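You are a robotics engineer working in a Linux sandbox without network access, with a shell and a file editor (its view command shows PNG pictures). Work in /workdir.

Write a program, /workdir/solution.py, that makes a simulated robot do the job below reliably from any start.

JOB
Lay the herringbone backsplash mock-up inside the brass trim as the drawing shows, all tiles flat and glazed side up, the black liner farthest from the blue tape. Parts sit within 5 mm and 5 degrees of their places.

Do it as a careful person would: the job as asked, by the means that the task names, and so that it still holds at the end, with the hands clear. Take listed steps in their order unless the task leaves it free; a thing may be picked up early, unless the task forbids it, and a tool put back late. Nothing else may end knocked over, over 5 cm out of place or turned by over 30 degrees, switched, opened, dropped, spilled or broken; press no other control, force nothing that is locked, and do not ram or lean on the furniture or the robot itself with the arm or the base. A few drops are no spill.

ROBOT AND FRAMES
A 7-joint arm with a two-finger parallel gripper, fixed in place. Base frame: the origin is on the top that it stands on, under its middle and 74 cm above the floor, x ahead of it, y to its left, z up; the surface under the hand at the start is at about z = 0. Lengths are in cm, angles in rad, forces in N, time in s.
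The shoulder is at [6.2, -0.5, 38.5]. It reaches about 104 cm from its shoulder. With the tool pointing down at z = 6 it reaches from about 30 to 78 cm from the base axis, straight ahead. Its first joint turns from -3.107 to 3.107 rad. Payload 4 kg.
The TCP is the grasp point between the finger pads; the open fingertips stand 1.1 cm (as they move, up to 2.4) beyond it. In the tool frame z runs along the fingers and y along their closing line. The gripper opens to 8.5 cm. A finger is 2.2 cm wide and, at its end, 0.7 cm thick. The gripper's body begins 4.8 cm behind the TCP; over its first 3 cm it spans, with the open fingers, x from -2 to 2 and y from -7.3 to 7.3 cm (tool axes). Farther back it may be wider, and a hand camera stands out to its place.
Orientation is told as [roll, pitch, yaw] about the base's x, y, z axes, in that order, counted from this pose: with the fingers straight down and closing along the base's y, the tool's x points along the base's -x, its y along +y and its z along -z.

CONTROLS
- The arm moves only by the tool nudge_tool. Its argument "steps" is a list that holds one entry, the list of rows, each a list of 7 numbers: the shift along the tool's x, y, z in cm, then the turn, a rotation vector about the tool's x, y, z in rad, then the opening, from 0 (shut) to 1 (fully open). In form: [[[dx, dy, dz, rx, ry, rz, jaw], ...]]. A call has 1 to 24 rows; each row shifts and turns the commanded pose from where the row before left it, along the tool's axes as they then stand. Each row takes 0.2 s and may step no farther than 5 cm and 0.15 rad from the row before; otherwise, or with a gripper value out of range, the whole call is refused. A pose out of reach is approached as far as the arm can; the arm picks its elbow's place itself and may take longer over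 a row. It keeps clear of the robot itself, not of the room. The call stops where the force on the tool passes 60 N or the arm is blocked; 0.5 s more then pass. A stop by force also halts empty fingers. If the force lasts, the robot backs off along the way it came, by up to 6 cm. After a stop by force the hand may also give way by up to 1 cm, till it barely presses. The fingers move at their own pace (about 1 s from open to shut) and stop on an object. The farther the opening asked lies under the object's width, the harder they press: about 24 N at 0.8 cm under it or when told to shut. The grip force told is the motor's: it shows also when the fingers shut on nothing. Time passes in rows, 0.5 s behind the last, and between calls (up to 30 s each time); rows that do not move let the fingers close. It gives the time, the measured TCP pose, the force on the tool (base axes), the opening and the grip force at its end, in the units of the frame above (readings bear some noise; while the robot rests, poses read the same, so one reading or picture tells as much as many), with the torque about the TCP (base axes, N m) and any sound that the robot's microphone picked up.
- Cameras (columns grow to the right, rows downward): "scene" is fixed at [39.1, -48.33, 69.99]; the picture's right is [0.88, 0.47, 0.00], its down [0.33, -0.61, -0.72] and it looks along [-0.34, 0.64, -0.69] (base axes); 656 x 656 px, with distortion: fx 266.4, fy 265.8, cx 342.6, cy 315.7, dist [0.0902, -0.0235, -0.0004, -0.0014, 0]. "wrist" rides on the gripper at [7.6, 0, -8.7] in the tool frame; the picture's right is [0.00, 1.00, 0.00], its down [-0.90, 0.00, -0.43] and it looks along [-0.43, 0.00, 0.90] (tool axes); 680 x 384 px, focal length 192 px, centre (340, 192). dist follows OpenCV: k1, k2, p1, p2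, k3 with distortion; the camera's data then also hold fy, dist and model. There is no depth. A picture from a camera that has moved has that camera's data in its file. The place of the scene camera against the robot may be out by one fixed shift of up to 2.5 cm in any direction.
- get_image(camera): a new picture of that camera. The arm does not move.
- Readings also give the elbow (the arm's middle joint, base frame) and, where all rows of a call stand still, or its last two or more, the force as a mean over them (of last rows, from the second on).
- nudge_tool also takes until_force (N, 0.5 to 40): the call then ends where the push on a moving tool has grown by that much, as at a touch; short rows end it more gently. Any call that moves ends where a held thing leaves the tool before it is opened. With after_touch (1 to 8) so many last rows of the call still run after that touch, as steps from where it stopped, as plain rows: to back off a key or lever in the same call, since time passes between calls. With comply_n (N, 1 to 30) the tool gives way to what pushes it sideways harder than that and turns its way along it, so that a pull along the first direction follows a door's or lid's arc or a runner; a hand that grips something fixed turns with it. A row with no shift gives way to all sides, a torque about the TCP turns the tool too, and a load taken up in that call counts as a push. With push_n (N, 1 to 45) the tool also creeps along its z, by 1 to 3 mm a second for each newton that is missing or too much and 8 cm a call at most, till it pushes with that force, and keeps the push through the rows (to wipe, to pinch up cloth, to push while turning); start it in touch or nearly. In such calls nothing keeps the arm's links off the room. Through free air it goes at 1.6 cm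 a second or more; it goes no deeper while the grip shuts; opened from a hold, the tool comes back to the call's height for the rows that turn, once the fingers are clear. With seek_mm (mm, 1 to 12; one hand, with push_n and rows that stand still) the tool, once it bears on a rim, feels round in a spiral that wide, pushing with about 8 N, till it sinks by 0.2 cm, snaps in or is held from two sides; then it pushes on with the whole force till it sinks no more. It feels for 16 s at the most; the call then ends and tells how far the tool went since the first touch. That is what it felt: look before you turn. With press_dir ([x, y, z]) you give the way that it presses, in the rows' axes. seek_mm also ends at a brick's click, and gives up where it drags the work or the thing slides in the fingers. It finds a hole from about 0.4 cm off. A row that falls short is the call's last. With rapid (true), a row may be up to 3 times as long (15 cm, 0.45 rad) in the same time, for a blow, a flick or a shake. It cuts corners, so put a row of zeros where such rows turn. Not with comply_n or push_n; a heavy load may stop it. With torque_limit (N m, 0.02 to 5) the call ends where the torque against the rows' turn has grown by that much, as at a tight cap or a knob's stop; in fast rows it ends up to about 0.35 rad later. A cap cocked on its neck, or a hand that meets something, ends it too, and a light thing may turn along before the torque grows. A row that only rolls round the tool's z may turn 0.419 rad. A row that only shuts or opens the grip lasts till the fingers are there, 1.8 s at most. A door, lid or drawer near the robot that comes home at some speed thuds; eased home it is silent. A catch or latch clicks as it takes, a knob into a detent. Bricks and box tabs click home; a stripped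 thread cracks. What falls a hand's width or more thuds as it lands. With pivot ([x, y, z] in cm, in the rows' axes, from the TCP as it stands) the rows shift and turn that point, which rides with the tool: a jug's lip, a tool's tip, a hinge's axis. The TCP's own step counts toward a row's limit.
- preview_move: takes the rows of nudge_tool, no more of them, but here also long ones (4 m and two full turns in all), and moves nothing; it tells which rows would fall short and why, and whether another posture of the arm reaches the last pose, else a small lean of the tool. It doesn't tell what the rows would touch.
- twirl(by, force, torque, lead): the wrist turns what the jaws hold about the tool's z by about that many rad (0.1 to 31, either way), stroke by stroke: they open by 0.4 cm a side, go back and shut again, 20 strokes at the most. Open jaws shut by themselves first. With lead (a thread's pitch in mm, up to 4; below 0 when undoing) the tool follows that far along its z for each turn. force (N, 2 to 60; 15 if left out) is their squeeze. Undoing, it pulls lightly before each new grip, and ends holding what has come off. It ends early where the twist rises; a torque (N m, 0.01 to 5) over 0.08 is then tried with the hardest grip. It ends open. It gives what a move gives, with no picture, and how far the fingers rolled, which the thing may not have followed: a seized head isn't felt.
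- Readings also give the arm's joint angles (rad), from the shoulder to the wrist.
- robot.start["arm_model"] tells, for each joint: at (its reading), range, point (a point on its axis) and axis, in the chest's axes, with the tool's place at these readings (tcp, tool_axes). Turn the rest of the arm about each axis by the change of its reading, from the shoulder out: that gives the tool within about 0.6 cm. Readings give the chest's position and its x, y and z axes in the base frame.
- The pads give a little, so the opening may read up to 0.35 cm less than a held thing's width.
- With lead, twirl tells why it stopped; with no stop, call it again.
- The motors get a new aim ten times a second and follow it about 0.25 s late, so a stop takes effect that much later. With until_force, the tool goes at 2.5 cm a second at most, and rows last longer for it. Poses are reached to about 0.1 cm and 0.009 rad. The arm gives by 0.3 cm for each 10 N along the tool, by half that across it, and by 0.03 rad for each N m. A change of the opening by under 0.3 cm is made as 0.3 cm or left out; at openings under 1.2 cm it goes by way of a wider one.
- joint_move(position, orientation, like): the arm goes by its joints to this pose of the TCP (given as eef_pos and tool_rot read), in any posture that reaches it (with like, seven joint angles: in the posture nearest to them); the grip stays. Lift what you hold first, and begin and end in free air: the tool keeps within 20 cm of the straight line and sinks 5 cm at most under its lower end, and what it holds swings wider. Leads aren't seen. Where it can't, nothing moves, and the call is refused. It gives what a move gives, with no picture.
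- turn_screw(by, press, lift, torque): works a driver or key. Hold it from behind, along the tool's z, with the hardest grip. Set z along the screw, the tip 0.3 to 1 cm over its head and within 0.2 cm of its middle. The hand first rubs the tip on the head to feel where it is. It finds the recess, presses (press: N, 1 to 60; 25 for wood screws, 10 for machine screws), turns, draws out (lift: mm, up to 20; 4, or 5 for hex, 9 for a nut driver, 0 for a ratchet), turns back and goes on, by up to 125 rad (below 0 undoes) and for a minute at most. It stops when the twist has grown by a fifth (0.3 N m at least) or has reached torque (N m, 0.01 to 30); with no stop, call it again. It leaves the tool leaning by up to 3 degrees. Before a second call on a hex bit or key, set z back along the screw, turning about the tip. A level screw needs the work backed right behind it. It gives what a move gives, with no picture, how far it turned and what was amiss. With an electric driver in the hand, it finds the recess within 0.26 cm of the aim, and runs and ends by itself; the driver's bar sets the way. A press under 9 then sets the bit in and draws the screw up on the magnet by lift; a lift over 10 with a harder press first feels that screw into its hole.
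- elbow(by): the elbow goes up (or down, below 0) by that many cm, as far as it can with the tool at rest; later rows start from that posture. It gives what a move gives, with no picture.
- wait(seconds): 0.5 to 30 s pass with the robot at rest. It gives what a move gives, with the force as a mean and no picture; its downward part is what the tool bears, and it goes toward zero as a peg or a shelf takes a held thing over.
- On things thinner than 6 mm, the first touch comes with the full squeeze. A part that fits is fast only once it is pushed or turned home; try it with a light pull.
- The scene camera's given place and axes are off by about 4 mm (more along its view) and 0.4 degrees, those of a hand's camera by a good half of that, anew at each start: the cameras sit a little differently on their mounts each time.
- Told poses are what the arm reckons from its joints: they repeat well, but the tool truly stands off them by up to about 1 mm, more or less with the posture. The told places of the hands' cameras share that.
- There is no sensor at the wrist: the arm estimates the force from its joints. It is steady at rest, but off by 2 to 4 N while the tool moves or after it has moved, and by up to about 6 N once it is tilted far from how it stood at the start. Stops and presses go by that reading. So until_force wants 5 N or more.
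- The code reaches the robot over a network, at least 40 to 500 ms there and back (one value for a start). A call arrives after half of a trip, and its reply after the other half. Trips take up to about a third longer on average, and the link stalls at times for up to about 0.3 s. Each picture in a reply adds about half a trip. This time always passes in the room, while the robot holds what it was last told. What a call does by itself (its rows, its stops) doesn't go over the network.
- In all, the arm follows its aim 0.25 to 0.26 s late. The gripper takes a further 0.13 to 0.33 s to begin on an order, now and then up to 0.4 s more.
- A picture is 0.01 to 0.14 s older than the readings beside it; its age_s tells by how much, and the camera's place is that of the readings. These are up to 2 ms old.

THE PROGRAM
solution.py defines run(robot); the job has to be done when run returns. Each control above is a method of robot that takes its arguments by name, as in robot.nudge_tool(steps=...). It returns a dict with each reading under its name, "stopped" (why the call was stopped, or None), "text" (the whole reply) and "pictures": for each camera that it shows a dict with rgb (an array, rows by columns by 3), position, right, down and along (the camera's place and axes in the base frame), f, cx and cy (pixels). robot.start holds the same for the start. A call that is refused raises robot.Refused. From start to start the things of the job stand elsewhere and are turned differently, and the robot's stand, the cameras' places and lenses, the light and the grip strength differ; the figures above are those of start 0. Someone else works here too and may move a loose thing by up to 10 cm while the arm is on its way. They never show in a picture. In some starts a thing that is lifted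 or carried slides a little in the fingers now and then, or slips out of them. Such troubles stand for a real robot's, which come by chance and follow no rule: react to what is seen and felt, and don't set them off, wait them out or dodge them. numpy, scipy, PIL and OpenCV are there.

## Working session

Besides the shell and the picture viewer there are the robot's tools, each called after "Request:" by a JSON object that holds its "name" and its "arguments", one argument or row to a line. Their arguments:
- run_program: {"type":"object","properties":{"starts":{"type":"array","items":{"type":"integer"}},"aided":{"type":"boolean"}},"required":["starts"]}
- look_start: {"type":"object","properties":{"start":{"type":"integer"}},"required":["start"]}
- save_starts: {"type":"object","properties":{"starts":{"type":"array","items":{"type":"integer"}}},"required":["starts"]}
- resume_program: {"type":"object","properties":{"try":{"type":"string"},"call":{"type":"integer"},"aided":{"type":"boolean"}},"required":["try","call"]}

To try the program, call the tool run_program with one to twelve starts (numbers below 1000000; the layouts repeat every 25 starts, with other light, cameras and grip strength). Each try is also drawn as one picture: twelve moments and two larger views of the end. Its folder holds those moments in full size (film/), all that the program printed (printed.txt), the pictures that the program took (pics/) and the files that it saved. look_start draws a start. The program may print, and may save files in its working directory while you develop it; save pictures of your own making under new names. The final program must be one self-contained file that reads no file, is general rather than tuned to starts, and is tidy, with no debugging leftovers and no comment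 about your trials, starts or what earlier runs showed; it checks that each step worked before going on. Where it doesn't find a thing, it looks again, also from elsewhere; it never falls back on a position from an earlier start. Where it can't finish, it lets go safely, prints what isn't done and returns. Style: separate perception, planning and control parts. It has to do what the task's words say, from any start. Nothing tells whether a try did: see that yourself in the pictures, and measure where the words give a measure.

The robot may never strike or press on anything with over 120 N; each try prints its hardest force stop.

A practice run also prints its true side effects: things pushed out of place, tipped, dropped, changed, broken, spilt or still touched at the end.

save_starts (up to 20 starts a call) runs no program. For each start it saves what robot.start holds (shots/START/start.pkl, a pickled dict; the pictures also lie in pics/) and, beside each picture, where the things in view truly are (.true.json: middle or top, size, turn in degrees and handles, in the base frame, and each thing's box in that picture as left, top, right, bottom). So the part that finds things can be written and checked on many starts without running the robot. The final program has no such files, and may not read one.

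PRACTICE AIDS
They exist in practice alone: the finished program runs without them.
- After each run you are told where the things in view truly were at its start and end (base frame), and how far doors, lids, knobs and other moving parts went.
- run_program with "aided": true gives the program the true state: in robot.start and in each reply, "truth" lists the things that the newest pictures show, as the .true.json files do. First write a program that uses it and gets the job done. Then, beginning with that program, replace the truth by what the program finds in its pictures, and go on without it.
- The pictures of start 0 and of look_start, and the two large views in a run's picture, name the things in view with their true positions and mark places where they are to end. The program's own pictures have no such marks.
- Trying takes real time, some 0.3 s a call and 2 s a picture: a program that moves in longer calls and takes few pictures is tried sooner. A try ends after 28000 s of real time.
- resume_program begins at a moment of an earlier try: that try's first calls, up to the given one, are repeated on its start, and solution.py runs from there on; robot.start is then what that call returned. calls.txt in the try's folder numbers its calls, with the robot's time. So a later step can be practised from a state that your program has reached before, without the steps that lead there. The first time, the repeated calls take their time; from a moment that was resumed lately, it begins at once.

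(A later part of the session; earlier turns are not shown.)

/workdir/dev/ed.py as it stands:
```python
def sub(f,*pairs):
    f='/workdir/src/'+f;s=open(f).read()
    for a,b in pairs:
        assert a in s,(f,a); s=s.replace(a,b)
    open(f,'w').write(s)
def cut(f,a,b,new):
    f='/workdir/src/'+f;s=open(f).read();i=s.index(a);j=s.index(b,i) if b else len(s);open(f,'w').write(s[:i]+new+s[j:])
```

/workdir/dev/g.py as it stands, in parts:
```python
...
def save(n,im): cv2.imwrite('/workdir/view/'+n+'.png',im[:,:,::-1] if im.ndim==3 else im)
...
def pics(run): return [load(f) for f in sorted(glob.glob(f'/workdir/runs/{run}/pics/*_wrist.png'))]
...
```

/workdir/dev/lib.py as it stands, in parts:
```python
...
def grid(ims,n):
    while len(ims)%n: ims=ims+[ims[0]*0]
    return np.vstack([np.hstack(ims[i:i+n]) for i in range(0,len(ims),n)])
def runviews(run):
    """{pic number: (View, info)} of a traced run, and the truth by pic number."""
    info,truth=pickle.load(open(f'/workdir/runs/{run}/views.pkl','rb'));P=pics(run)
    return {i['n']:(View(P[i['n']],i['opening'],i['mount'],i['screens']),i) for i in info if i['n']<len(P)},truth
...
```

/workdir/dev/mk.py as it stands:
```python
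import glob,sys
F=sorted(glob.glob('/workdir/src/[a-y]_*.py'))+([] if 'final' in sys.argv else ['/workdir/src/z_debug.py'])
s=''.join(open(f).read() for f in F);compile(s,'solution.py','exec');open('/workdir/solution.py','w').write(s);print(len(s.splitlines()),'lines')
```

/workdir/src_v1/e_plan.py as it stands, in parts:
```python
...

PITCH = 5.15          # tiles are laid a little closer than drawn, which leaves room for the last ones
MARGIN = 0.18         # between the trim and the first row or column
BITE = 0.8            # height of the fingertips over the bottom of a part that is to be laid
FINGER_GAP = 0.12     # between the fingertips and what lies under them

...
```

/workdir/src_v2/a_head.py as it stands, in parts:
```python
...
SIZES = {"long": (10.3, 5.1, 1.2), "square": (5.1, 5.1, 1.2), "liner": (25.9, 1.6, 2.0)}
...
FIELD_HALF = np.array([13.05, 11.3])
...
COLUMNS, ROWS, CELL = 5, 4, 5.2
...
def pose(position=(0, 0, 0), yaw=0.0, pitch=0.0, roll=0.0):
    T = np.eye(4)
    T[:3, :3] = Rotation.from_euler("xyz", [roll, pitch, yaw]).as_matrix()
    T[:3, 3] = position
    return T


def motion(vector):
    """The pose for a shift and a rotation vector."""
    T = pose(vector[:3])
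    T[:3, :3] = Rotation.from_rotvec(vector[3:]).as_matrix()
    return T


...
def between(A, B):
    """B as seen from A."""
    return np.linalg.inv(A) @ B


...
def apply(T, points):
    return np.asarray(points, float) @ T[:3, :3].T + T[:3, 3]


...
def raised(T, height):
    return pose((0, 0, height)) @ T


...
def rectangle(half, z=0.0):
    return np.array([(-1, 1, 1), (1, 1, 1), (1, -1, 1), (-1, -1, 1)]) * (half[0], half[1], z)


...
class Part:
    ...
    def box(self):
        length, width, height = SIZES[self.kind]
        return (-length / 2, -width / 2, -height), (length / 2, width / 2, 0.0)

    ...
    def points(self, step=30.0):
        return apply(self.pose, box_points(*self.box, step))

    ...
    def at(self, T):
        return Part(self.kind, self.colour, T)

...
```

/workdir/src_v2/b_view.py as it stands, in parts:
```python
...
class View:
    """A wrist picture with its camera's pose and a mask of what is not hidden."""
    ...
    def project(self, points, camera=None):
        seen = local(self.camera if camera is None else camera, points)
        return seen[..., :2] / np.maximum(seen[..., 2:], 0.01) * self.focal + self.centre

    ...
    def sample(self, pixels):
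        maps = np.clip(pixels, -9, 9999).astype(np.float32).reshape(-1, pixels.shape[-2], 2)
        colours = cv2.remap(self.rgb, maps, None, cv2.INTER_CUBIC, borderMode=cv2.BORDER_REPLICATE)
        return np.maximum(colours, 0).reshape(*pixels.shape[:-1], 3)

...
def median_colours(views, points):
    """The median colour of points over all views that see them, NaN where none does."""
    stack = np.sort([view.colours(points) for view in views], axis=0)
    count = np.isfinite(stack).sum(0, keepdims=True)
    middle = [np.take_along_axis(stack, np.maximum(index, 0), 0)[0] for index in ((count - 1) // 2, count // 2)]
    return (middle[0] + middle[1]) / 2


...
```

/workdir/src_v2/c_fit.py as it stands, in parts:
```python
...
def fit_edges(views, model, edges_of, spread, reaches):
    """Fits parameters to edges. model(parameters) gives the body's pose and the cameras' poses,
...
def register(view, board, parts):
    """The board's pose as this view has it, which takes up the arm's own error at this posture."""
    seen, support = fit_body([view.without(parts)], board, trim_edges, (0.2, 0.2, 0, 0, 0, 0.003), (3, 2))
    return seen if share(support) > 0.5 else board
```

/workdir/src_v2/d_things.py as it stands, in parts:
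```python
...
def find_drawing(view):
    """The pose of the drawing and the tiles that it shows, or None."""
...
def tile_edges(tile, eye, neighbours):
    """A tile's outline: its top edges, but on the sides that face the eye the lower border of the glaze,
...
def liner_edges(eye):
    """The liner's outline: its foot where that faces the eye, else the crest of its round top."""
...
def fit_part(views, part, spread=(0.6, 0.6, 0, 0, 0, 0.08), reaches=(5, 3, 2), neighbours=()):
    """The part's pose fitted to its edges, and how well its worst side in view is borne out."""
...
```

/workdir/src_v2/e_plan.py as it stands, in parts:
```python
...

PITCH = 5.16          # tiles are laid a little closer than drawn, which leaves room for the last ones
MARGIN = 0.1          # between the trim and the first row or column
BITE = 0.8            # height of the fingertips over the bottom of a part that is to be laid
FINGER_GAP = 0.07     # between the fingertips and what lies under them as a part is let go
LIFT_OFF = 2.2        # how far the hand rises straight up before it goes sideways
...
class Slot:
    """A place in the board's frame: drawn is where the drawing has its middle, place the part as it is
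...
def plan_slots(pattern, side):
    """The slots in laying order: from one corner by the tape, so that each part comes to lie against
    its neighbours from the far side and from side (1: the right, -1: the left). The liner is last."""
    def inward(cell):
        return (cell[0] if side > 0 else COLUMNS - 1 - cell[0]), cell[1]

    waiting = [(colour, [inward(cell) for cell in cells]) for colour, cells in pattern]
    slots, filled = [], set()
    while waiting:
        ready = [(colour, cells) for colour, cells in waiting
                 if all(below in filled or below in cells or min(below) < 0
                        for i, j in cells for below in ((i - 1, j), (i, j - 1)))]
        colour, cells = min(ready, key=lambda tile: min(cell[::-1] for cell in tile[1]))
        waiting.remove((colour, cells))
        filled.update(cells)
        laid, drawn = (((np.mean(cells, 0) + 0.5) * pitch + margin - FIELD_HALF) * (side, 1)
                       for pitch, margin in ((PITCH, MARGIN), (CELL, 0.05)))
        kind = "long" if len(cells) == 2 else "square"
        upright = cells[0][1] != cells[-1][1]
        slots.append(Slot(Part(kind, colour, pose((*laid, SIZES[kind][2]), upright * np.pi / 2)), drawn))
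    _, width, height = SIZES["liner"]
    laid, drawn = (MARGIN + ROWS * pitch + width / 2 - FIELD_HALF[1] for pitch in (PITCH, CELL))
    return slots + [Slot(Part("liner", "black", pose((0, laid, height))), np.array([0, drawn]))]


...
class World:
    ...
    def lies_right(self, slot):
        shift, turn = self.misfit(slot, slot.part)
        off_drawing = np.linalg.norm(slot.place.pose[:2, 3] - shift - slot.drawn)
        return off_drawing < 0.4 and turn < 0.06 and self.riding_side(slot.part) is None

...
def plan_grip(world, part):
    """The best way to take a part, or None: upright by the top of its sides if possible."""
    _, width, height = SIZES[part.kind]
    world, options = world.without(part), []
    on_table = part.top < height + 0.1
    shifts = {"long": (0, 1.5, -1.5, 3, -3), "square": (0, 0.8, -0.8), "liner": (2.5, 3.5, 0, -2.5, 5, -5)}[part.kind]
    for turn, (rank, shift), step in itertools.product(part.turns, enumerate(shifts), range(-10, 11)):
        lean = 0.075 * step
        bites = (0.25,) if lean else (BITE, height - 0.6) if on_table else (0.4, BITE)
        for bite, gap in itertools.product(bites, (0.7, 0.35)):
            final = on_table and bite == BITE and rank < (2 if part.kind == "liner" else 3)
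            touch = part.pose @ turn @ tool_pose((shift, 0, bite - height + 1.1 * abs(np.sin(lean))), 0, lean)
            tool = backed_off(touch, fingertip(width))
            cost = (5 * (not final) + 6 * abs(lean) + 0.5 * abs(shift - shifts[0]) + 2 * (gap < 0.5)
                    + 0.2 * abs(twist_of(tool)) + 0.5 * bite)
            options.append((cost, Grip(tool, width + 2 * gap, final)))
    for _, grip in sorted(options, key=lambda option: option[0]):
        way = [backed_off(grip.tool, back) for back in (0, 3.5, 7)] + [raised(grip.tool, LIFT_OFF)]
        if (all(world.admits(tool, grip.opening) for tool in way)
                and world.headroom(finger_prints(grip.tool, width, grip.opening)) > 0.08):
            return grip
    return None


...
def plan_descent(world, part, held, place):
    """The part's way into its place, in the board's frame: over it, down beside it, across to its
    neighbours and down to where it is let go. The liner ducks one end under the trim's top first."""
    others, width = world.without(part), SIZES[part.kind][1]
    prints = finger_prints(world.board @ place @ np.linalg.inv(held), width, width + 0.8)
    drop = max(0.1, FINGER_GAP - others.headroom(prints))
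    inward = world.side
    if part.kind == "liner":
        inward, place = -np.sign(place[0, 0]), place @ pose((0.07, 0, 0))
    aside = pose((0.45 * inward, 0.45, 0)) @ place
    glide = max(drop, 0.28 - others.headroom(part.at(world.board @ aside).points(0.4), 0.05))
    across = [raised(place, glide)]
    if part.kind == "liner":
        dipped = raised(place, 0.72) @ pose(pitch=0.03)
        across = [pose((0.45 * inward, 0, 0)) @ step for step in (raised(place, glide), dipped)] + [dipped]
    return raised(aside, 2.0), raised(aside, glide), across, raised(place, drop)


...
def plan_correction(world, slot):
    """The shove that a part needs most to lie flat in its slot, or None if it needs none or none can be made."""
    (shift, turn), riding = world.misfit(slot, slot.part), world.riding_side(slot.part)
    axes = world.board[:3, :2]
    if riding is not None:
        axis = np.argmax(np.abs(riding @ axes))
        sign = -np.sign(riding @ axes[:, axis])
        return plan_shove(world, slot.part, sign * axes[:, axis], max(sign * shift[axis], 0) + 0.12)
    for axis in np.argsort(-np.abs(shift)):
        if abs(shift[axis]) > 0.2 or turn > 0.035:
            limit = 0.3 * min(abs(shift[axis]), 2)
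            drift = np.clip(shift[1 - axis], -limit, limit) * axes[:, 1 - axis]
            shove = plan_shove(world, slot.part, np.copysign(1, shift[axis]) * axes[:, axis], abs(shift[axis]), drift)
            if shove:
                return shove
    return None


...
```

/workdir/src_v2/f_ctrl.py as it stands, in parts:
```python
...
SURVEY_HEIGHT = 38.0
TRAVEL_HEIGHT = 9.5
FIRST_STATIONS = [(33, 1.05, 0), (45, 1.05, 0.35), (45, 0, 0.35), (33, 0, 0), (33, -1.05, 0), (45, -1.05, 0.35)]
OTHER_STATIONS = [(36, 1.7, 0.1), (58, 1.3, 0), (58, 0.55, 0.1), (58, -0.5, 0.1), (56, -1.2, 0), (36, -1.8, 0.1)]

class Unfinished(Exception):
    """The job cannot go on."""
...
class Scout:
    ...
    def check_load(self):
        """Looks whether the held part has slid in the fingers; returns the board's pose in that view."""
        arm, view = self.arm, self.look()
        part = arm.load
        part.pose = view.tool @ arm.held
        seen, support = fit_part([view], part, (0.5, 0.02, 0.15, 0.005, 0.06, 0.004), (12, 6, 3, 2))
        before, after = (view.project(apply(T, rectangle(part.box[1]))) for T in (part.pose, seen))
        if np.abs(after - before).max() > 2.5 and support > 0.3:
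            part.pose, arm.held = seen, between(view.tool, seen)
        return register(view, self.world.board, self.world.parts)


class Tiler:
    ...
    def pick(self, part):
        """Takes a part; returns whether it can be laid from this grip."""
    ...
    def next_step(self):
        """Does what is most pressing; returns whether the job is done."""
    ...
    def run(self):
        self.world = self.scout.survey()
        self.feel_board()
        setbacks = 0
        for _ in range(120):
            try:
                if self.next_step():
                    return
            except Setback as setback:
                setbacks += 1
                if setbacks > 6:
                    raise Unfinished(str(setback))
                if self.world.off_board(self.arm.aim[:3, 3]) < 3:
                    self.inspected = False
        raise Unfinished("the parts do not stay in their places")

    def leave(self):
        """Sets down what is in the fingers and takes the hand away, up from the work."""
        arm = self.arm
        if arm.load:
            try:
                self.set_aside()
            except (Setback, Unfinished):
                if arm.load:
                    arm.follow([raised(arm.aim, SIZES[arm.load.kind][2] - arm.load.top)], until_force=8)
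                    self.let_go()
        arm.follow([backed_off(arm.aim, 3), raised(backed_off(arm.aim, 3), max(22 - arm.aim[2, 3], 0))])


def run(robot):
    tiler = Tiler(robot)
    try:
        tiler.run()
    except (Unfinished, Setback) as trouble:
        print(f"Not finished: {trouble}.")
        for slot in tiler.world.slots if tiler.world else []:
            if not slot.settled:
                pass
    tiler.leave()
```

```bash
cd /workdir/dev && cat lib.py | head -40; ls ../runs/015_start104/pics | head -5; grep -A1 '^>check_load' ../runs/013_start104/log.txt | head -3; for r in 104 100 117; do grep -A3 '^>check_load' ../runs/013_start$r/log.txt | grep fit | tail -4; done
```

```text
import glob,sys,time
from g import *
for _f in sorted(glob.glob('/workdir/src/[a-y]_*.py')): exec(compile(open(_f).read(),_f,'exec'))
S12=[101,102,103,105,106,110,113,114,117,119,122,124]
def survey(s): return [View(p,8.5) for p in pics(f'009_start{s}')[1:]]
def outline(T,size): return apply(T,np.array([(1,1,0),(1,-1,0),(-1,-1,0),(-1,1,0)])*np.r_[size[0]/2,size[1]/2,0])
def draw(v,items,scale=1):
    im=cv2.resize(v.rgb,None,fx=scale,fy=scale,interpolation=cv2.INTER_CUBIC).clip(0,255).astype(np.uint8)
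    for T,size,col in items:
        P=outline(T,size)
        if (local(v.camera,P)[:,2]>1).all(): cv2.polylines(im,[(((v.project(P)+.5)*scale-.5)*16).round().astype(np.int32)],True,col,1,cv2.LINE_AA,4)
    return im
def grid(ims,n):
    while len(ims)%n: ims=ims+[ims[0]*0]
    return np.vstack([np.hstack(ims[i:i+n]) for i in range(0,len(ims),n)])
def runviews(run):
    """{pic number: (View, info)} of a traced run, and the truth by pic number."""
    info,truth=pickle.load(open(f'/workdir/runs/{run}/views.pkl','rb'));P=pics(run)
    return {i['n']:(View(P[i['n']],i['opening'],i['mount'],i['screens']),i) for i in info if i['n']<len(P)},truth
def F(x):
    e=np.degrees(Rotation.from_matrix(x[:3,:3]).as_euler('xyz'));return '<%.2f %.2f %.2f|%.1f %.1f %.1f>'%(*x[:3,3],wrap(e[0],180),e[1],e[2])
000_scene.json
000_scene.png
000_wrist.json
000_wrist.png
003_wrist.json
>check_load
  #41 pic 15
--
   fit <-0.01 0.00 -0.08|-0.0 -0.4 -0.0> 1.00
   fit <0.02 -0.01 -0.01|-0.0 -0.9 0.0> 0.93
   fit <-0.04 -0.00 -0.00|-0.0 -0.7 -0.0> 0.95
   fit <-0.05 -0.00 0.01|-0.0 -0.7 0.0> 0.86
   fit <0.00 0.00 -0.04|0.0 -2.0 0.0> 1.00
   fit <0.26 -0.00 0.05|-0.0 2.1 -0.0> 0.79
   fit <-0.25 0.01 0.06|0.0 -4.2 0.2> 0.95
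   fit <-0.02 0.00 0.06|0.0 -2.1 0.1> 0.80
   fit <0.01 0.01 0.03|0.0 -0.3 0.1> 0.86
   fit <0.01 0.01 0.05|0.0 -0.5 0.1> 0.92
   fit <-0.23 0.01 0.06|0.0 -3.3 0.2> 1.00
   fit <-0.02 -0.00 0.04|-0.0 -1.1 -0.1> 1.00
```

```bash
cd /workdir/dev && cat g.py | head -30; ls ../runs/015_start104/pics | wc -l;  ls ../runs/015_start104/pics | sed -n 5,12p; head -c 600 ../runs/015_start104/pics/003_wrist.json
```

```text
import numpy as np,cv2,pickle,json
def proj(p,P):
    P=np.asarray(P,float)-np.asarray(p['position'])
    x=P@np.asarray(p['right']);y=P@np.asarray(p['down']);z=P@np.asarray(p['along'])
    z=np.where(z>1e-3,z,np.nan)
    x=x/z;y=y/z
    if 'dist' in p:
        k1,k2,p1,p2,k3=p['dist'];r=x*x+y*y
        r=np.where(r<3.5,r,np.nan)
        s=1+k1*r+k2*r*r+k3*r**3
        x,y=x*s+2*p1*x*y+p2*(r+2*x*x),y*s+p1*(r+2*y*y)+2*p2*x*y
    return np.stack([p['cx']+p['f']*x,p['cy']+p.get('fy',p['f'])*y],-1)
def top(p,c,half,res,z):
    n=int(2*half/res);a=(np.arange(n)+.5)*res-half
    X,Y=np.meshgrid(c[0]-a,c[1]-a,indexing='ij')
    uv=np.nan_to_num(proj(p,np.stack([X,Y,X*0+z],-1)),nan=-100).astype(np.float32)
    return cv2.remap(p['rgb'],uv[...,0],uv[...,1],cv2.INTER_CUBIC)
def start(s): return pickle.load(open(f'/workdir/shots/{s}/start.pkl','rb'))
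def save(n,im): cv2.imwrite('/workdir/view/'+n+'.png',im[:,:,::-1] if im.ndim==3 else im)
import glob,os
def load(f):
    p=json.load(open(f[:-4]+'.json')); p['rgb']=cv2.imread(f)[:,:,::-1].copy(); return p
def pics(run): return [load(f) for f in sorted(glob.glob(f'/workdir/runs/{run}/pics/*_wrist.png'))]
def truth(s): return json.load(open(f'/workdir/shots/{s%25}/pics/000_scene.true.json'))['things']
132
003_wrist.json
003_wrist.png
009_wrist.json
009_wrist.png
015_wrist.json
015_wrist.png
021_wrist.json
021_wrist.png
{"position": [44.0, -10.41, 22.75], "right": [-0.0015, -1.0, 0.0028], "down": [-0.9012, 0.0025, 0.4333], "along": [-0.4333, -0.0018, -0.9012], "f": 192.0, "cx": 340.0, "cy": 192.0, "age_s": 0.046}
```

```bash
cd /workdir/dev && cat > t20.py <<'E'
from lib import *
import re
V,_=runviews('013_start104'); mount=list(V.values())[-1][1]['mount']
def go(run,kind,z,op,shift,tip):
    P=[p for p in pics(run)[1:] if abs(p['position'][2]-z-8.75)<0.4]
    rows=[l for l in open(f'/workdir/runs/{run}/exp.txt').read().split('\n') if 'dz' in l]
    print(len(P),len(rows))
    for p,l in zip(P,rows):
        b=float(l[1:5])+float(re.search(r'z([+-][\d.]+)',l).group(1)); v=View(p,op,mount); h=SIZES[kind][2]
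        held=pose((-shift,0,tip+b-h),0,0,np.pi); part=Part(kind,'green' if kind=='long' else 'black',v.tool@held)
        pad=v.tool@pose((0,0,tip-0.6))
        def eo(eye): return liner_edges(eye) if kind=='liner' else tile_edges(part,eye,())
        s=''
        for sp in [(0.5,0.02,0.15,0.005,0.06,0.004),(0.05,0.02,0.25,0.005,0.04,0.004)]:
            model=lambda x:(pad@motion(x)@between(pad,part.pose),[v.camera])
            x,sup=fit_edges([v],model,eo,sp,(12,6,3,2))
            T=model(x)[0];d=between(part.pose,T)
            px=np.abs(v.project(apply(T,rectangle(part.box[1])))-v.project(apply(part.pose,rectangle(part.box[1]))))[[1,2]].max()
            s+=' | x%+.2f z%+.2f p%+.1f px%.1f'%(x[0],-x[2],np.degrees(x[4]),px)
        print(l[:5],l[l.index('dz'):][:14],s)
go('015_start104','liner',8.3,1.64,2.5,2.4)
go('014_start104','long',7.7,5.12,0,2.07)
E
python3 t20.py
```

```text
29 29
b0.80 dz-0.14 tilt2   | x+0.05 z-0.00 p+0.5 px2.3 | x+0.02 z+0.02 p+0.7 px1.7
b0.30 dz+0.01 tilt0   | x+0.08 z-0.00 p-0.5 px2.0 | x+0.03 z+0.02 p-0.0 px1.3
b0.80 dz-0.15 tilt1   | x+0.07 z-0.01 p+0.1 px2.3 | x+0.03 z+0.01 p+0.6 px1.8
b0.30 dz+0.07 tilt0   | x+0.06 z-0.00 p-0.7 px1.2 | x+0.02 z+0.01 p-0.2 px0.8
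b0.80 dz+0.06 tilt0   | x-0.02 z-0.00 p-0.3 px1.0 | x-0.01 z-0.01 p-0.4 px0.8
b0.30 dz+0.02 tilt0   | x-0.05 z+0.01 p-0.2 px1.9 | x-0.01 z-0.02 p-0.4 px1.2
b0.80 dz+0.06 tilt0   | x-0.02 z-0.00 p-0.6 px1.5 | x-0.01 z-0.02 p-0.5 px1.1
b0.30 dz-0.03 tilt0   | x+0.00 z-0.00 p-0.4 px0.9 | x-0.00 z-0.01 p-0.3 px0.9
b0.80 dz-0.06 tilt0   | x+0.06 z-0.01 p-0.4 px1.2 | x+0.02 z-0.00 p+0.1 px0.8
b0.30 dz+0.09 tilt0   | x+0.02 z-0.00 p-0.5 px1.1 | x+0.01 z-0.00 p-0.2 px1.0
b0.80 dz-0.03 tilt0   | x+0.01 z-0.01 p-0.8 px1.3 | x+0.00 z-0.03 p-0.5 px1.3
b0.30 dz-0.01 tilt0   | x+0.05 z+0.00 p-0.2 px1.6 | x+0.02 z+0.02 p+0.0 px1.1
b0.80 dz-0.02 tilt0   | x+0.07 z-0.00 p-0.2 px1.8 | x+0.02 z+0.01 p+0.3 px1.1
b0.30 dz+0.04 tilt0   | x-0.05 z+0.00 p-0.3 px2.1 | x-0.02 z-0.03 p-0.6 px1.6
b0.80 dz-0.04 tilt0   | x+0.07 z+0.00 p-0.5 px1.5 | x+0.02 z+0.03 p+0.1 px1.0
b0.30 dz+0.02 tilt0   | x+0.04 z-0.00 p-0.7 px1.3 | x+0.02 z-0.00 p-0.3 px1.1
b0.80 dz-0.04 tilt0   | x+0.04 z-0.01 p-0.4 px0.8 | x+0.01 z-0.01 p-0.1 px0.7
b0.30 dz-0.34 tilt3   | x+0.04 z-0.02 p+0.1 px1.1 | x+0.02 z-0.01 p+0.2 px1.0
b0.80 dz+0.01 tilt0   | x-0.00 z+0.00 p-0.4 px0.9 | x-0.00 z-0.00 p-0.4 px0.9
b0.30 dz+0.02 tilt0   | x+0.06 z-0.00 p-0.5 px1.5 | x+0.02 z+0.01 p-0.1 px0.9
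b0.80 dz+0.01 tilt0   | x+0.05 z-0.00 p-0.2 px1.2 | x+0.01 z+0.00 p+0.2 px0.8
b0.30 dz-0.13 tilt1   | x+0.02 z+0.00 p-0.1 px0.8 | x+0.01 z+0.01 p+0.0 px0.8
b0.80 dz-0.19 tilt1   | x+0.01 z-0.01 p-0.0 px0.8 | x+0.00 z-0.01 p+0.1 px0.8
b0.30 dz+0.08 tilt0   | x+0.02 z+0.00 p-0.3 px1.0 | x+0.01 z+0.01 p-0.2 px1.0
b0.80 dz-0.30 tilt2   | x+0.05 z-0.01 p+0.5 px2.2 | x+0.02 z+0.01 p+0.8 px1.7
b0.30 dz+0.02 tilt0   | x-0.00 z-0.00 p-0.3 px1.5 | x-0.00 z-0.01 p-0.2 px1.4
b0.31 dz-0.02 tilt0   | x+0.07 z+0.00 p-0.4 px1.8 | x+0.02 z+0.04 p+0.1 px1.3
b0.31 dz-0.00 tilt0   | x+0.02 z+0.00 p-0.2 px0.9 | x+0.01 z+0.01 p-0.1 px0.9
b0.31 dz+0.04 tilt0   | x+0.04 z-0.00 p-0.6 px0.8 | x+0.02 z+0.01 p-0.3 px0.6
24 24
b0.85 dz+0.06 tilt0   | x-0.00 z-0.07 p-0.3 px0.9 | x-0.01 z-0.08 p-0.4 px1.0
b0.55 dz-0.32 tilt0   | x+0.01 z-0.30 p-0.4 px1.5 | x-0.01 z-0.35 p-0.7 px2.0
b0.25 dz-0.02 tilt0   | x-0.16 z-0.15 p+0.2 px2.4 | x-0.07 z-0.06 p+0.4 px1.4
b0.80 dz+0.00 tilt0   | x+0.00 z-0.08 p-0.3 px0.9 | x-0.00 z-0.09 p-0.4 px1.0
b0.55 dz-0.01 tilt0   | x-0.21 z-0.15 p+0.4 px3.4 | x-0.07 z-0.07 p-0.1 px0.9
b0.25 dz+0.04 tilt0   | x-0.13 z-0.06 p+0.3 px2.4 | x-0.05 z+0.03 p+0.6 px1.4
b0.55 dz+0.12 tilt0   | x-0.10 z-0.09 p+0.3 px1.6 | x-0.05 z-0.04 p+0.5 px1.0
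b0.25 dz-0.03 tilt0   | x-0.03 z-0.09 p+0.4 px0.8 | x-0.02 z-0.08 p+0.3 px0.8
b0.55 dz-0.06 tilt0   | x-0.11 z-0.13 p+0.1 px1.6 | x-0.05 z-0.07 p+0.1 px0.7
b0.25 dz-0.07 tilt0   | x-0.06 z-0.11 p-0.2 px1.0 | x-0.04 z-0.08 p-0.1 px0.8
b0.80 dz+0.02 tilt0   | x+0.00 z-0.08 p-0.3 px0.9 | x-0.00 z-0.09 p-0.4 px1.0
b0.55 dz-0.03 tilt0   | x-0.01 z-0.09 p-0.8 px1.0 | x-0.01 z-0.09 p-0.8 px1.1
b0.25 dz-0.04 tilt0   | x-0.07 z-0.08 p+0.6 px1.3 | x-0.02 z-0.04 p+0.5 px0.5
b0.80 dz-0.01 tilt0   | x+0.00 z-0.07 p-0.5 px1.0 | x-0.01 z-0.10 p-0.7 px1.1
b0.25 dz+0.00 tilt0   | x-0.06 z-0.10 p-0.1 px1.0 | x-0.03 z-0.06 p+0.2 px0.6
b0.80 dz+0.03 tilt0   | x+0.00 z-0.08 p-0.3 px0.9 | x+0.00 z-0.10 p-0.6 px1.1
b0.55 dz-0.02 tilt0   | x-0.02 z-0.09 p-0.9 px1.0 | x-0.01 z-0.09 p-0.9 px0.9
b0.25 dz-0.07 tilt0   | x-0.08 z-0.08 p+0.5 px1.3 | x-0.03 z-0.05 p+0.4 px0.6
b0.80 dz-0.03 tilt0   | x-0.11 z-0.08 p+0.6 px1.8 | x-0.02 z-0.07 p-0.1 px0.8
b0.55 dz+0.03 tilt0   | x-0.05 z-0.08 p+0.1 px0.9 | x-0.03 z-0.06 p+0.2 px0.7
b0.25 dz-0.11 tilt0   | x-0.06 z-0.12 p+0.1 px0.8 | x-0.03 z-0.11 p-0.0 px0.8
b0.80 dz+0.04 tilt0   | x-0.17 z-0.13 p+0.1 px2.5 | x-0.07 z-0.05 p+0.2 px1.1
b0.55 dz-0.02 tilt0   | x-0.01 z-0.10 p-0.8 px1.2 | x-0.01 z-0.11 p-0.8 px1.2
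b0.25 dz+0.01 tilt0   | x-0.16 z-0.13 p+0.0 px2.5 | x-0.07 z-0.04 p+0.3 px1.3
```

```bash
cd /workdir/dev && cat ed.py && python3 - <<'E'
from ed import *
sub('e_plan.py',
("""PITCH = 5.16          # tiles are laid a little closer than drawn, which leaves room for the last ones
MARGIN = 0.1          # between the trim and the first row or column
BITE = 0.8            # height of the fingertips over the bottom of a part that is to be laid
""","""PITCH = 5.15          # tiles are laid a little closer than drawn, which leaves room for the last ones
MARGIN = 0.15         # between the trim and the first row or column
BITES = {"long": 0.3, "square": 0.3, "liner": 0.8}    # height of the fingertips over a part's bottom
"""),
("""    laid, drawn = (MARGIN + ROWS * pitch + width / 2 - FIELD_HALF[1] for pitch in (PITCH, CELL))
    return slots + [Slot(Part("liner", "black", pose((0, laid, height))), np.array([0, drawn]))]""",
"""    middle = np.array([0, FIELD_HALF[1] - width / 2 - 0.1])
    return slots + [Slot(Part("liner", "black", pose((0, middle[1] - 0.08, height))), middle)]"""),
("""        bites = (0.25,) if lean else (BITE, height - 0.6) if on_table else (0.4, BITE)
        for bite, gap in itertools.product(bites, (0.7, 0.35)):
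            final = on_table and bite == BITE and rank < (2 if part.kind == "liner" else 3)
""","""        bites = (0.25,) if lean else (BITES[part.kind], height - 0.5)
        for bite, gap in itertools.product(bites, (0.7, 0.35)):
            final = on_table and bite == BITES[part.kind] and rank < (2 if part.kind == "liner" else 3)
"""),
('"""The best way to take a part, or None: upright by the top of its sides if possible."""','"""The best way to take a part, or None: upright and by its middle if possible."""'),
("""    neighbours and down to where it is let go. The liner ducks one end under the trim's top first.\"\"\"""",
"""    neighbours and down to where it is let go. The liner first dips the end that is farther from the
    fingers and butts it against the trim.\"\"\""""),
("""        inward, place = -np.sign(place[0, 0]), place @ pose((0.07, 0, 0))
""","""        inward, place = np.sign(place[0, 0]), place @ pose((-0.15, 0, 0))
"""),
("""    aside = pose((0.45 * inward, 0.45, 0)) @ place
""","""    aside = pose((0.5 * inward, 0.45, 0)) @ place
"""),
("""        dipped = raised(place, 0.72) @ pose(pitch=0.03)
        across = [pose((0.45 * inward, 0, 0)) @ step""","""        dipped = raised(place, 0.62) @ pose(pitch=-0.03)
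        across = [pose((0.5 * inward, 0, 0)) @ step"""),
("""        if abs(shift[axis]) > 0.2 or turn > 0.035:""","""        if abs(shift[axis]) > (0.35 if slot is world.slots[-1] else 0.2) or turn > 0.035:"""),
)
cut('f_ctrl.py','''        seen, support = fit_part([view], part, (0.5, 0.02''','''        return register(view, self.world.board''',
'''        sag = (0.02, 0.005, 0.002) if part.kind == "liner" else (0.25, 0.005, 0.04)
        seen, support = fit_part([view], part, (0.1, 0.02, *sag, 0.004), (12, 6, 3, 2))
        if np.abs(part.at(seen).points() - part.points()).max() > 0.2 and support > 0.3:
            part.pose, arm.held = seen, between(view.tool, seen)
''')
cut('f_ctrl.py','''        setbacks = 0
''','''    def leave(self):''','''        best, idle, trouble = 0, 0, "a part does not lie right"
        while idle < PATIENCE:
            try:
                if self.next_step():
                    return
            except Setback as setback:
                trouble, self.inspected = str(setback), not any(slot.part for slot in self.world.slots)
            done = sum(slot.settled for slot in self.world.slots)
            best, idle = max(best, done), 0 if done > best else idle + 1
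        raise Unfinished(trouble)

''')
sub('f_ctrl.py',("""            if not slot.settled:
                pass
""","""            if not (slot.part and tiler.world.lies_right(slot)):
                print(f"Not in place: {slot}.")
"""),
("TRAVEL_HEIGHT = 9.5\n","TRAVEL_HEIGHT = 9.5\nPATIENCE = 24         # steps in a row that may pass without a part coming to lie right\n"))
E
cd .. && python3 dev/mk.py && grep -n "sag\b" -A4 src/f_ctrl.py | head -12; cd dev; timeout 500 python3 t10.py | tail -15
```

```text
def sub(f,*pairs):
    f='/workdir/src/'+f;s=open(f).read()
    for a,b in pairs:
        assert a in s,(f,a); s=s.replace(a,b)
    open(f,'w').write(s)
def cut(f,a,b,new):
    f='/workdir/src/'+f;s=open(f).read();i=s.index(a);j=s.index(b,i) if b else len(s);open(f,'w').write(s[:i]+new+s[j:])
1602 lines
275:        sag = (0.02, 0.005, 0.002) if part.kind == "liner" else (0.25, 0.005, 0.04)
276:        seen, support = fit_part([view], part, (0.1, 0.02, *sag, 0.004), (12, 6, 3, 2))
277-        if np.abs(part.at(seen).points() - part.points()).max() > 0.2 and support > 0.3:
278-            part.pose, arm.held = seen, between(view.tool, seen)
279-        return register(view, self.world.board, self.world.parts)
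280-
101 2.9 ['lo(20,-4):lean-0.30->[38.0, -7.0] (-47.3, 4)', 'lo(25,-12):lean-0.07->[28.0, -21.0] (-42.8, 3)', 'lo(44,2):lean0.00->[45.0, -2.0] (5.0, 3)', 'sq(22,71):lean0.07->[22.0, 61.0] (27.5, 3)'] ['5.5/-0.05']
103 3.6 ['lo(35,73):NONE True', 'lo(21,-2):lean-0.30->[32.0, -15.0] (-47.4, 3)', 'lo(13,-22):lean-0.07->[26.0, -22.0] (-45.8, 3)'] ['5.5/-0.05']
105 2.3 ['lo(-6,-21):lean-0.07->[1.0, -36.0] (1.5, 3)'] ['5.5/-0.05', '5.5/-0.05', '2.0/0.0', '2.0/0.0', '2.0/0.0']
106 2.4 ['lo(10,-19):lean-0.22->[11.0, -30.0] (2.7, 3)', 'sq(68,40):lean0.07->[61.0, 31.0] (39.4, 3)'] ['5.0/-0.05', '2.0/0.0']
113 2.5 ['lo(77,26):lean0.53->[65.0, 22.0] (15.7, 3)', 'lo(15,-18):lean-0.22->[6.0, -30.0] (2.4, 3)'] ['5.0/-0.05', '2.0/0.0']
114 2.6 ['lo(22,70):lean0.15->[22.0, 61.0] (21.4, 3)', 'lo(18,-16):lean-0.23->[28.0, -21.0] (2.9, 3)', 'sq(5,-15):lean-0.45->[9.0, -30.0] (1.1, 3)', 'sq(21,-8):lean-0.30->[29.0, -19.0] (3.2, 3)', 'li(30,32):lean0.00->[18.0, 46.0] (4.3, 3)'] ['12.0/-0.25', '4.5/0.0', '7.5/-0.05', '7.0/-0.1', '2.0/0.0']
117 2.0 [] ['10.5/-0.2', '8.5/-0.15', '3.0/0.0', '4.5/-0.05', '3.5/0.0', '2.0/0.0']
119 3.3 ['lo(17,-19):lean-0.07->[1.0, -33.0] (2.9, 3)', 'sq(79,21):lean0.22->[41.0, 24.0] (21.0, 5)'] ['5.0/-0.05', '2.0/0.0']
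122 1.7 [] ['6.5/-0.1', '7.5/-0.1', '2.0/0.0', '4.5/0.0', '5.0/-0.05']
124 2.7 ['lo(16,-10):lean-0.45->[9.0, -36.0] (-0.7, 4)'] ['7.5/-0.15', '4.5/0.0', '5.5/-0.05']
```

```bash
cd /workdir/dev && python3 - <<'E'
from ed import *
sub('e_plan.py',("(BITES[part.kind], height - 0.5)","(BITES[part.kind], BITES[part.kind] + 0.4)"))
E
cd .. && python3 dev/mk.py; cat > dev/brief.sh <<'E'
#!/bin/bash
# very brief story: only troubles, shoves, and the last inspection
for d in /workdir/runs/$1*; do echo "== $(basename $d) $(cat $d/printed.txt | head -5)"
grep -E '^>(shove|set_aside)|^!(fetch|settle|set_aside|find_again)|^!pick.*gripped|=located|STOP|SOUND|Error' $d/log.txt | tail -n +2 | sed -E 's/the force on the tool changed.*/force/; s/; the commanded.*//; s/ F \[.*STOP/ STOP/; s/^>shove ([a-z-]*)<[^>]*> (\[[^]]*\]).*/shove \1 \2/; s/Setback//; s/stopped in row/row/' | cut -c1-${2:-110} | uniq -c | sed 's/^ *1 //; s/^ *//' | paste -sd';' | fold -w 4000
grep '=inspected' $d/log.txt | tail -1; done
E
chmod +x dev/brief.sh
```

```text
1602 lines
```

Request:
{"name": "run_program", "arguments": {
  "starts": [103,114,110]
}}

```text
start 103: the program ran to its end; ended at 887 s after 542 calls; force stops 0; side effects: none; picture: runs/016_start103/film.png
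truly, at the start (base frame, cm): long tile middle [7.6, 60.6, 0.6], turned 56.0 degrees; long tile middle [34.9, 72.6, 0.6], turned -9.0 degrees; long tile middle [23.1, 50.5, 0.6], turned 91.0 degrees; long tile middle [46.4, 59.7, 0.6], turned 56.0 degrees; long tile middle [20.8, -1.8, 0.6], turned -21.0 degrees; long tile middle [13.4, -21.5, 0.6], turned -27.0 degrees; long tile middle [56.5, 0.7, 0.6], turned -115.0 degrees; long tile middle [43.4, -9.3, 0.6], turned 131.0 degrees; square tile middle [9.2, 45.5, 0.6], turned -68.0 degrees; square tile middle [19.4, 61.7, 0.6], turned 46.0 degrees; square tile middle [19.1, -31.6, 0.6], turned -17.0 degrees; square tile middle [46.9, -22.0, 0.6], turned -68.0 degrees; pencil liner middle [31.5, 41.1, 1.0], turned 0.0 degrees; tile drawing middle [57.5, 30.6, 13.3], turned -91.0 degrees
truly, at the end (base frame, cm): long tile middle [33.8, 17.5, 1.9], turned 90.0 degrees; long tile middle [38.9, 12.3, 1.9], turned 90.0 degrees; long tile middle [23.4, 27.7, 1.9], turned 90.0 degrees; long tile middle [28.6, 22.6, 1.9], turned 90.0 degrees; long tile middle [36.4, 25.2, 1.9], turned 0.0 degrees; long tile middle [31.2, 30.4, 1.9], turned 0.0 degrees; long tile middle [31.2, 9.7, 1.9], turned 0.0 degrees; long tile middle [26.0, 14.8, 1.9], turned -180.0 degrees; square tile middle [23.4, 9.7, 1.9], turned -180.0 degrees; square tile middle [38.9, 30.4, 1.9], turned 0.0 degrees; square tile middle [38.9, 20.1, 1.9], turned 90.0 degrees; square tile middle [23.4, 20.0, 1.9], turned 90.0 degrees; pencil liner middle [42.4, 19.9, 2.3], turned 90.0 degrees; tile drawing middle [57.5, 30.6, 13.3], turned -91.0 degrees

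start 114: the program ran to its end; ended at 972 s after 664 calls; force stops 0; side effects: none; picture: runs/016_start114/film.png
truly, at the start (base frame, cm): long tile middle [22.1, 70.5, 0.6], turned -1.0 degrees; long tile middle [4.6, 44.4, 0.6], turned -11.0 degrees; long tile middle [33.5, 39.6, 0.6], turned 0.0 degrees; long tile middle [40.9, 52.9, 0.6], turned -25.0 degrees; long tile middle [17.6, -28.0, 0.6], turned 66.0 degrees; long tile middle [17.8, -16.5, 0.6], turned -5.0 degrees; long tile middle [32.9, -7.2, 0.6], turned -85.0 degrees; long tile middle [42.3, -21.9, 0.6], turned 39.0 degrees; square tile middle [27.8, 49.1, 0.6], turned 103.0 degrees; square tile middle [9.6, 30.4, 0.6], turned -134.0 degrees; square tile middle [4.6, -15.2, 0.6], turned 62.0 degrees; square tile middle [21.0, -7.5, 0.6], turned -146.0 degrees; pencil liner middle [30.0, 32.1, 1.0], turned -6.0 degrees; tile drawing middle [57.6, 25.0, 13.3], turned -86.0 degrees
truly, at the end (base frame, cm): long tile middle [33.9, 7.3, 1.9], turned 90.0 degrees; long tile middle [23.6, 17.5, 1.9], turned -90.0 degrees; long tile middle [18.5, 22.8, 1.9], turned 90.0 degrees; long tile middle [28.7, 12.5, 1.9], turned 90.0 degrees; long tile middle [31.3, 20.2, 1.9], turned 180.0 degrees; long tile middle [26.2, 25.4, 1.9], turned 0.0 degrees; long tile middle [26.1, 4.6, 1.9], turned 0.0 degrees; long tile middle [20.9, 9.8, 1.9], turned 0.0 degrees; square tile middle [33.9, 25.4, 1.9], turned 0.0 degrees; square tile middle [18.3, 4.6, 1.9], turned -90.0 degrees; square tile middle [33.9, 15.0, 1.9], turned -180.0 degrees; square tile middle [18.4, 15.0, 1.9], turned 0.0 degrees; pencil liner middle [37.3, 14.9, 2.3], turned -90.0 degrees; tile drawing middle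 [57.6, 25.0, 13.3], turned -86.0 degrees

start 110: the program ran to its end; ended at 708 s after 489 calls; force stops 0; side effects: none; picture: runs/016_start110/film.png
truly, at the start (base frame, cm): long tile middle [30.4, -2.7, 0.6], turned -49.0 degrees; long tile middle [37.7, 4.4, 0.6], turned -47.0 degrees; long tile middle [57.7, -11.6, 0.6], turned -159.0 degrees; long tile middle [45.9, -7.1, 0.6], turned 11.0 degrees; long tile middle [-0.6, -34.3, 0.6], turned -52.0 degrees; long tile middle [-5.6, -40.3, 0.6], turned 134.0 degrees; long tile middle [7.6, -47.5, 0.6], turned -23.0 degrees; long tile middle [4.4, -64.0, 0.6], turned 71.0 degrees; square tile middle [15.1, 14.2, 0.6], turned -65.0 degrees; square tile middle [57.8, 3.4, 0.6], turned 71.0 degrees; square tile middle [-6.7, -59.7, 0.6], turned -174.0 degrees; square tile middle [-9.7, -50.3, 0.6], turned -169.0 degrees; pencil liner middle [29.9, -11.5, 1.0], turned -41.0 degrees; tile drawing middle [45.7, -42.3, 13.3], turned -121.0 degrees
truly, at the end (base frame, cm): long tile middle [18.5, -14.5, 1.9], turned -135.0 degrees; long tile middle [18.5, -29.2, 1.9], turned -135.0 degrees; long tile middle [18.5, -36.6, 1.9], turned 45.0 degrees; long tile middle [18.5, -21.8, 1.9], turned -135.0 degrees; long tile middle [25.8, -18.1, 1.9], turned -45.0 degrees; long tile middle [11.2, -25.5, 1.9], turned 135.0 degrees; long tile middle [25.8, -25.5, 1.9], turned -45.0 degrees; long tile middle [11.2, -32.8, 1.9], turned 135.0 degrees; square tile middle [31.2, -23.7, 1.9], turned -135.0 degrees; square tile middle [5.7, -27.3, 1.9], turned -45.0 degrees; square tile middle [24.1, -31.0, 1.9], turned -135.0 degrees; square tile middle [13.0, -20.0, 1.9], turned -135.0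 degrees; pencil liner middle [26.5, -33.5, 2.3], turned -135.0 degrees; tile drawing middle [45.7, -42.3, 13.3], turned -121.0 degrees
```

```bash
cd /workdir; dev/brief.sh 016
```

```text
== 016_start103 
shove green-square [-5.07, -0.4, 0.0];#166 joint t288  [24.31, 30.28, 7.04] STOP the held thing left the tool;!fetch ('a part slipped out of the fingers');=located True green-long<24.39 31.00 2.83|-1.9 -5.3 91.4>;>set_aside;=located True green-long<35.09 72.64 1.20|0.0 0.0 170.3>;shove green-long [-1.18, -6.9, 0.0];shove white-square [-0.21, -0.06, 0.0];2 >set_aside;shove green-square [-0.23, -0.07, 0.0]
=inspected 0.08,-0.08 0.03,0.01 0.02,-0.02 0.00,-0.01 -0.09,-0.06 -0.08,-0.00 -0.05,0.02 0.02,0.09 -0.09,0.03 -0.12,0.05 -0.13,0.02 -0.14,0.08 0.07,0.07
== 016_start110 
shove green-long [-3.51, 4.25, -0.0];shove green-long [0.19, 0.1, 0.0];shove white-square [-2.72, 2.85, -0.0];!fetch ('a part has been moved');=located True white-long<4.86 -53.62 1.20|0.0 0.0 157.9>;>set_aside
=inspected -0.15,-0.20 -0.05,-0.14 -0.10,-0.14 -0.05,-0.12 -0.02,-0.05 0.02,-0.13 -0.10,-0.05 -0.08,-0.07 -0.03,0.00 0.01,-0.09 -0.05,0.07 0.07,0.06 -0.07,0.08
== 016_start114 
shove green-square [-12.02, -0.5, 0.0];shove green-square [0.01, -0.26, 0.0];shove white-long [-4.05, -0.1, 0.0];shove white-long [-7.56, -0.41, 0.0];>set_aside;shove white-square [-7.05, -0.58, 0.0];shove green-long [-2.04, -0.16, 0.0];shove green-long [-0.09, -0.29, 0.0];shove green-long [-0.07, -0.22, 0.0];2 >set_aside;shove white-square [-0.07, -0.25, 0.0];2 >set_aside;shove green-long [0.14, -0.0, 0.0]
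=inspected 0.09,-0.16 0.11,-0.08 0.05,-0.07 -0.05,-0.06 -0.17,0.01 -0.03,0.02 -0.02,0.02 0.05,0.08 -0.07,0.04 -0.11,0.06 -0.15,0.07 -0.17,0.13 0.06,0.14
```

```bash
cd /workdir/dev && ls ../runs/016_start110/film | tail -8; cat > endpic.py <<'E'
from lib import *
ims=[]
for run in sys.argv[1:]:
    V,_=runviews(run); vs=[v for v,i in V.values()]; board=list(V.values())[-1][1]['board']
    a=np.arange(-16,16,0.1);X,Y=np.meshgrid(a,-a[20:-20])
    b=np.nan_to_num(median_colours(vs[-4:],apply(board,np.stack([X,Y,X*0+1.2],-1)))).clip(0,255).astype(np.uint8)
    for v in vs[6:12]:
        f=find_drawing(v)
        if f: break
    d=v.sample(v.project(apply(f[0],np.stack([X*1.15,Y*1.15-1.5,X*0],-1)))).clip(0,255).astype(np.uint8)
    ims+=[np.vstack([d,b])]
save('a',grid(ims,min(len(ims),4)))
E
python3 endpic.py 016_start103 016_start110 016_start114 013_start117
```

```text
04_130s.png
05_165s.png
06_230s.png
07_286s.png
08_368s.png
09_455s.png
10_627s.png
11_708s.png
```

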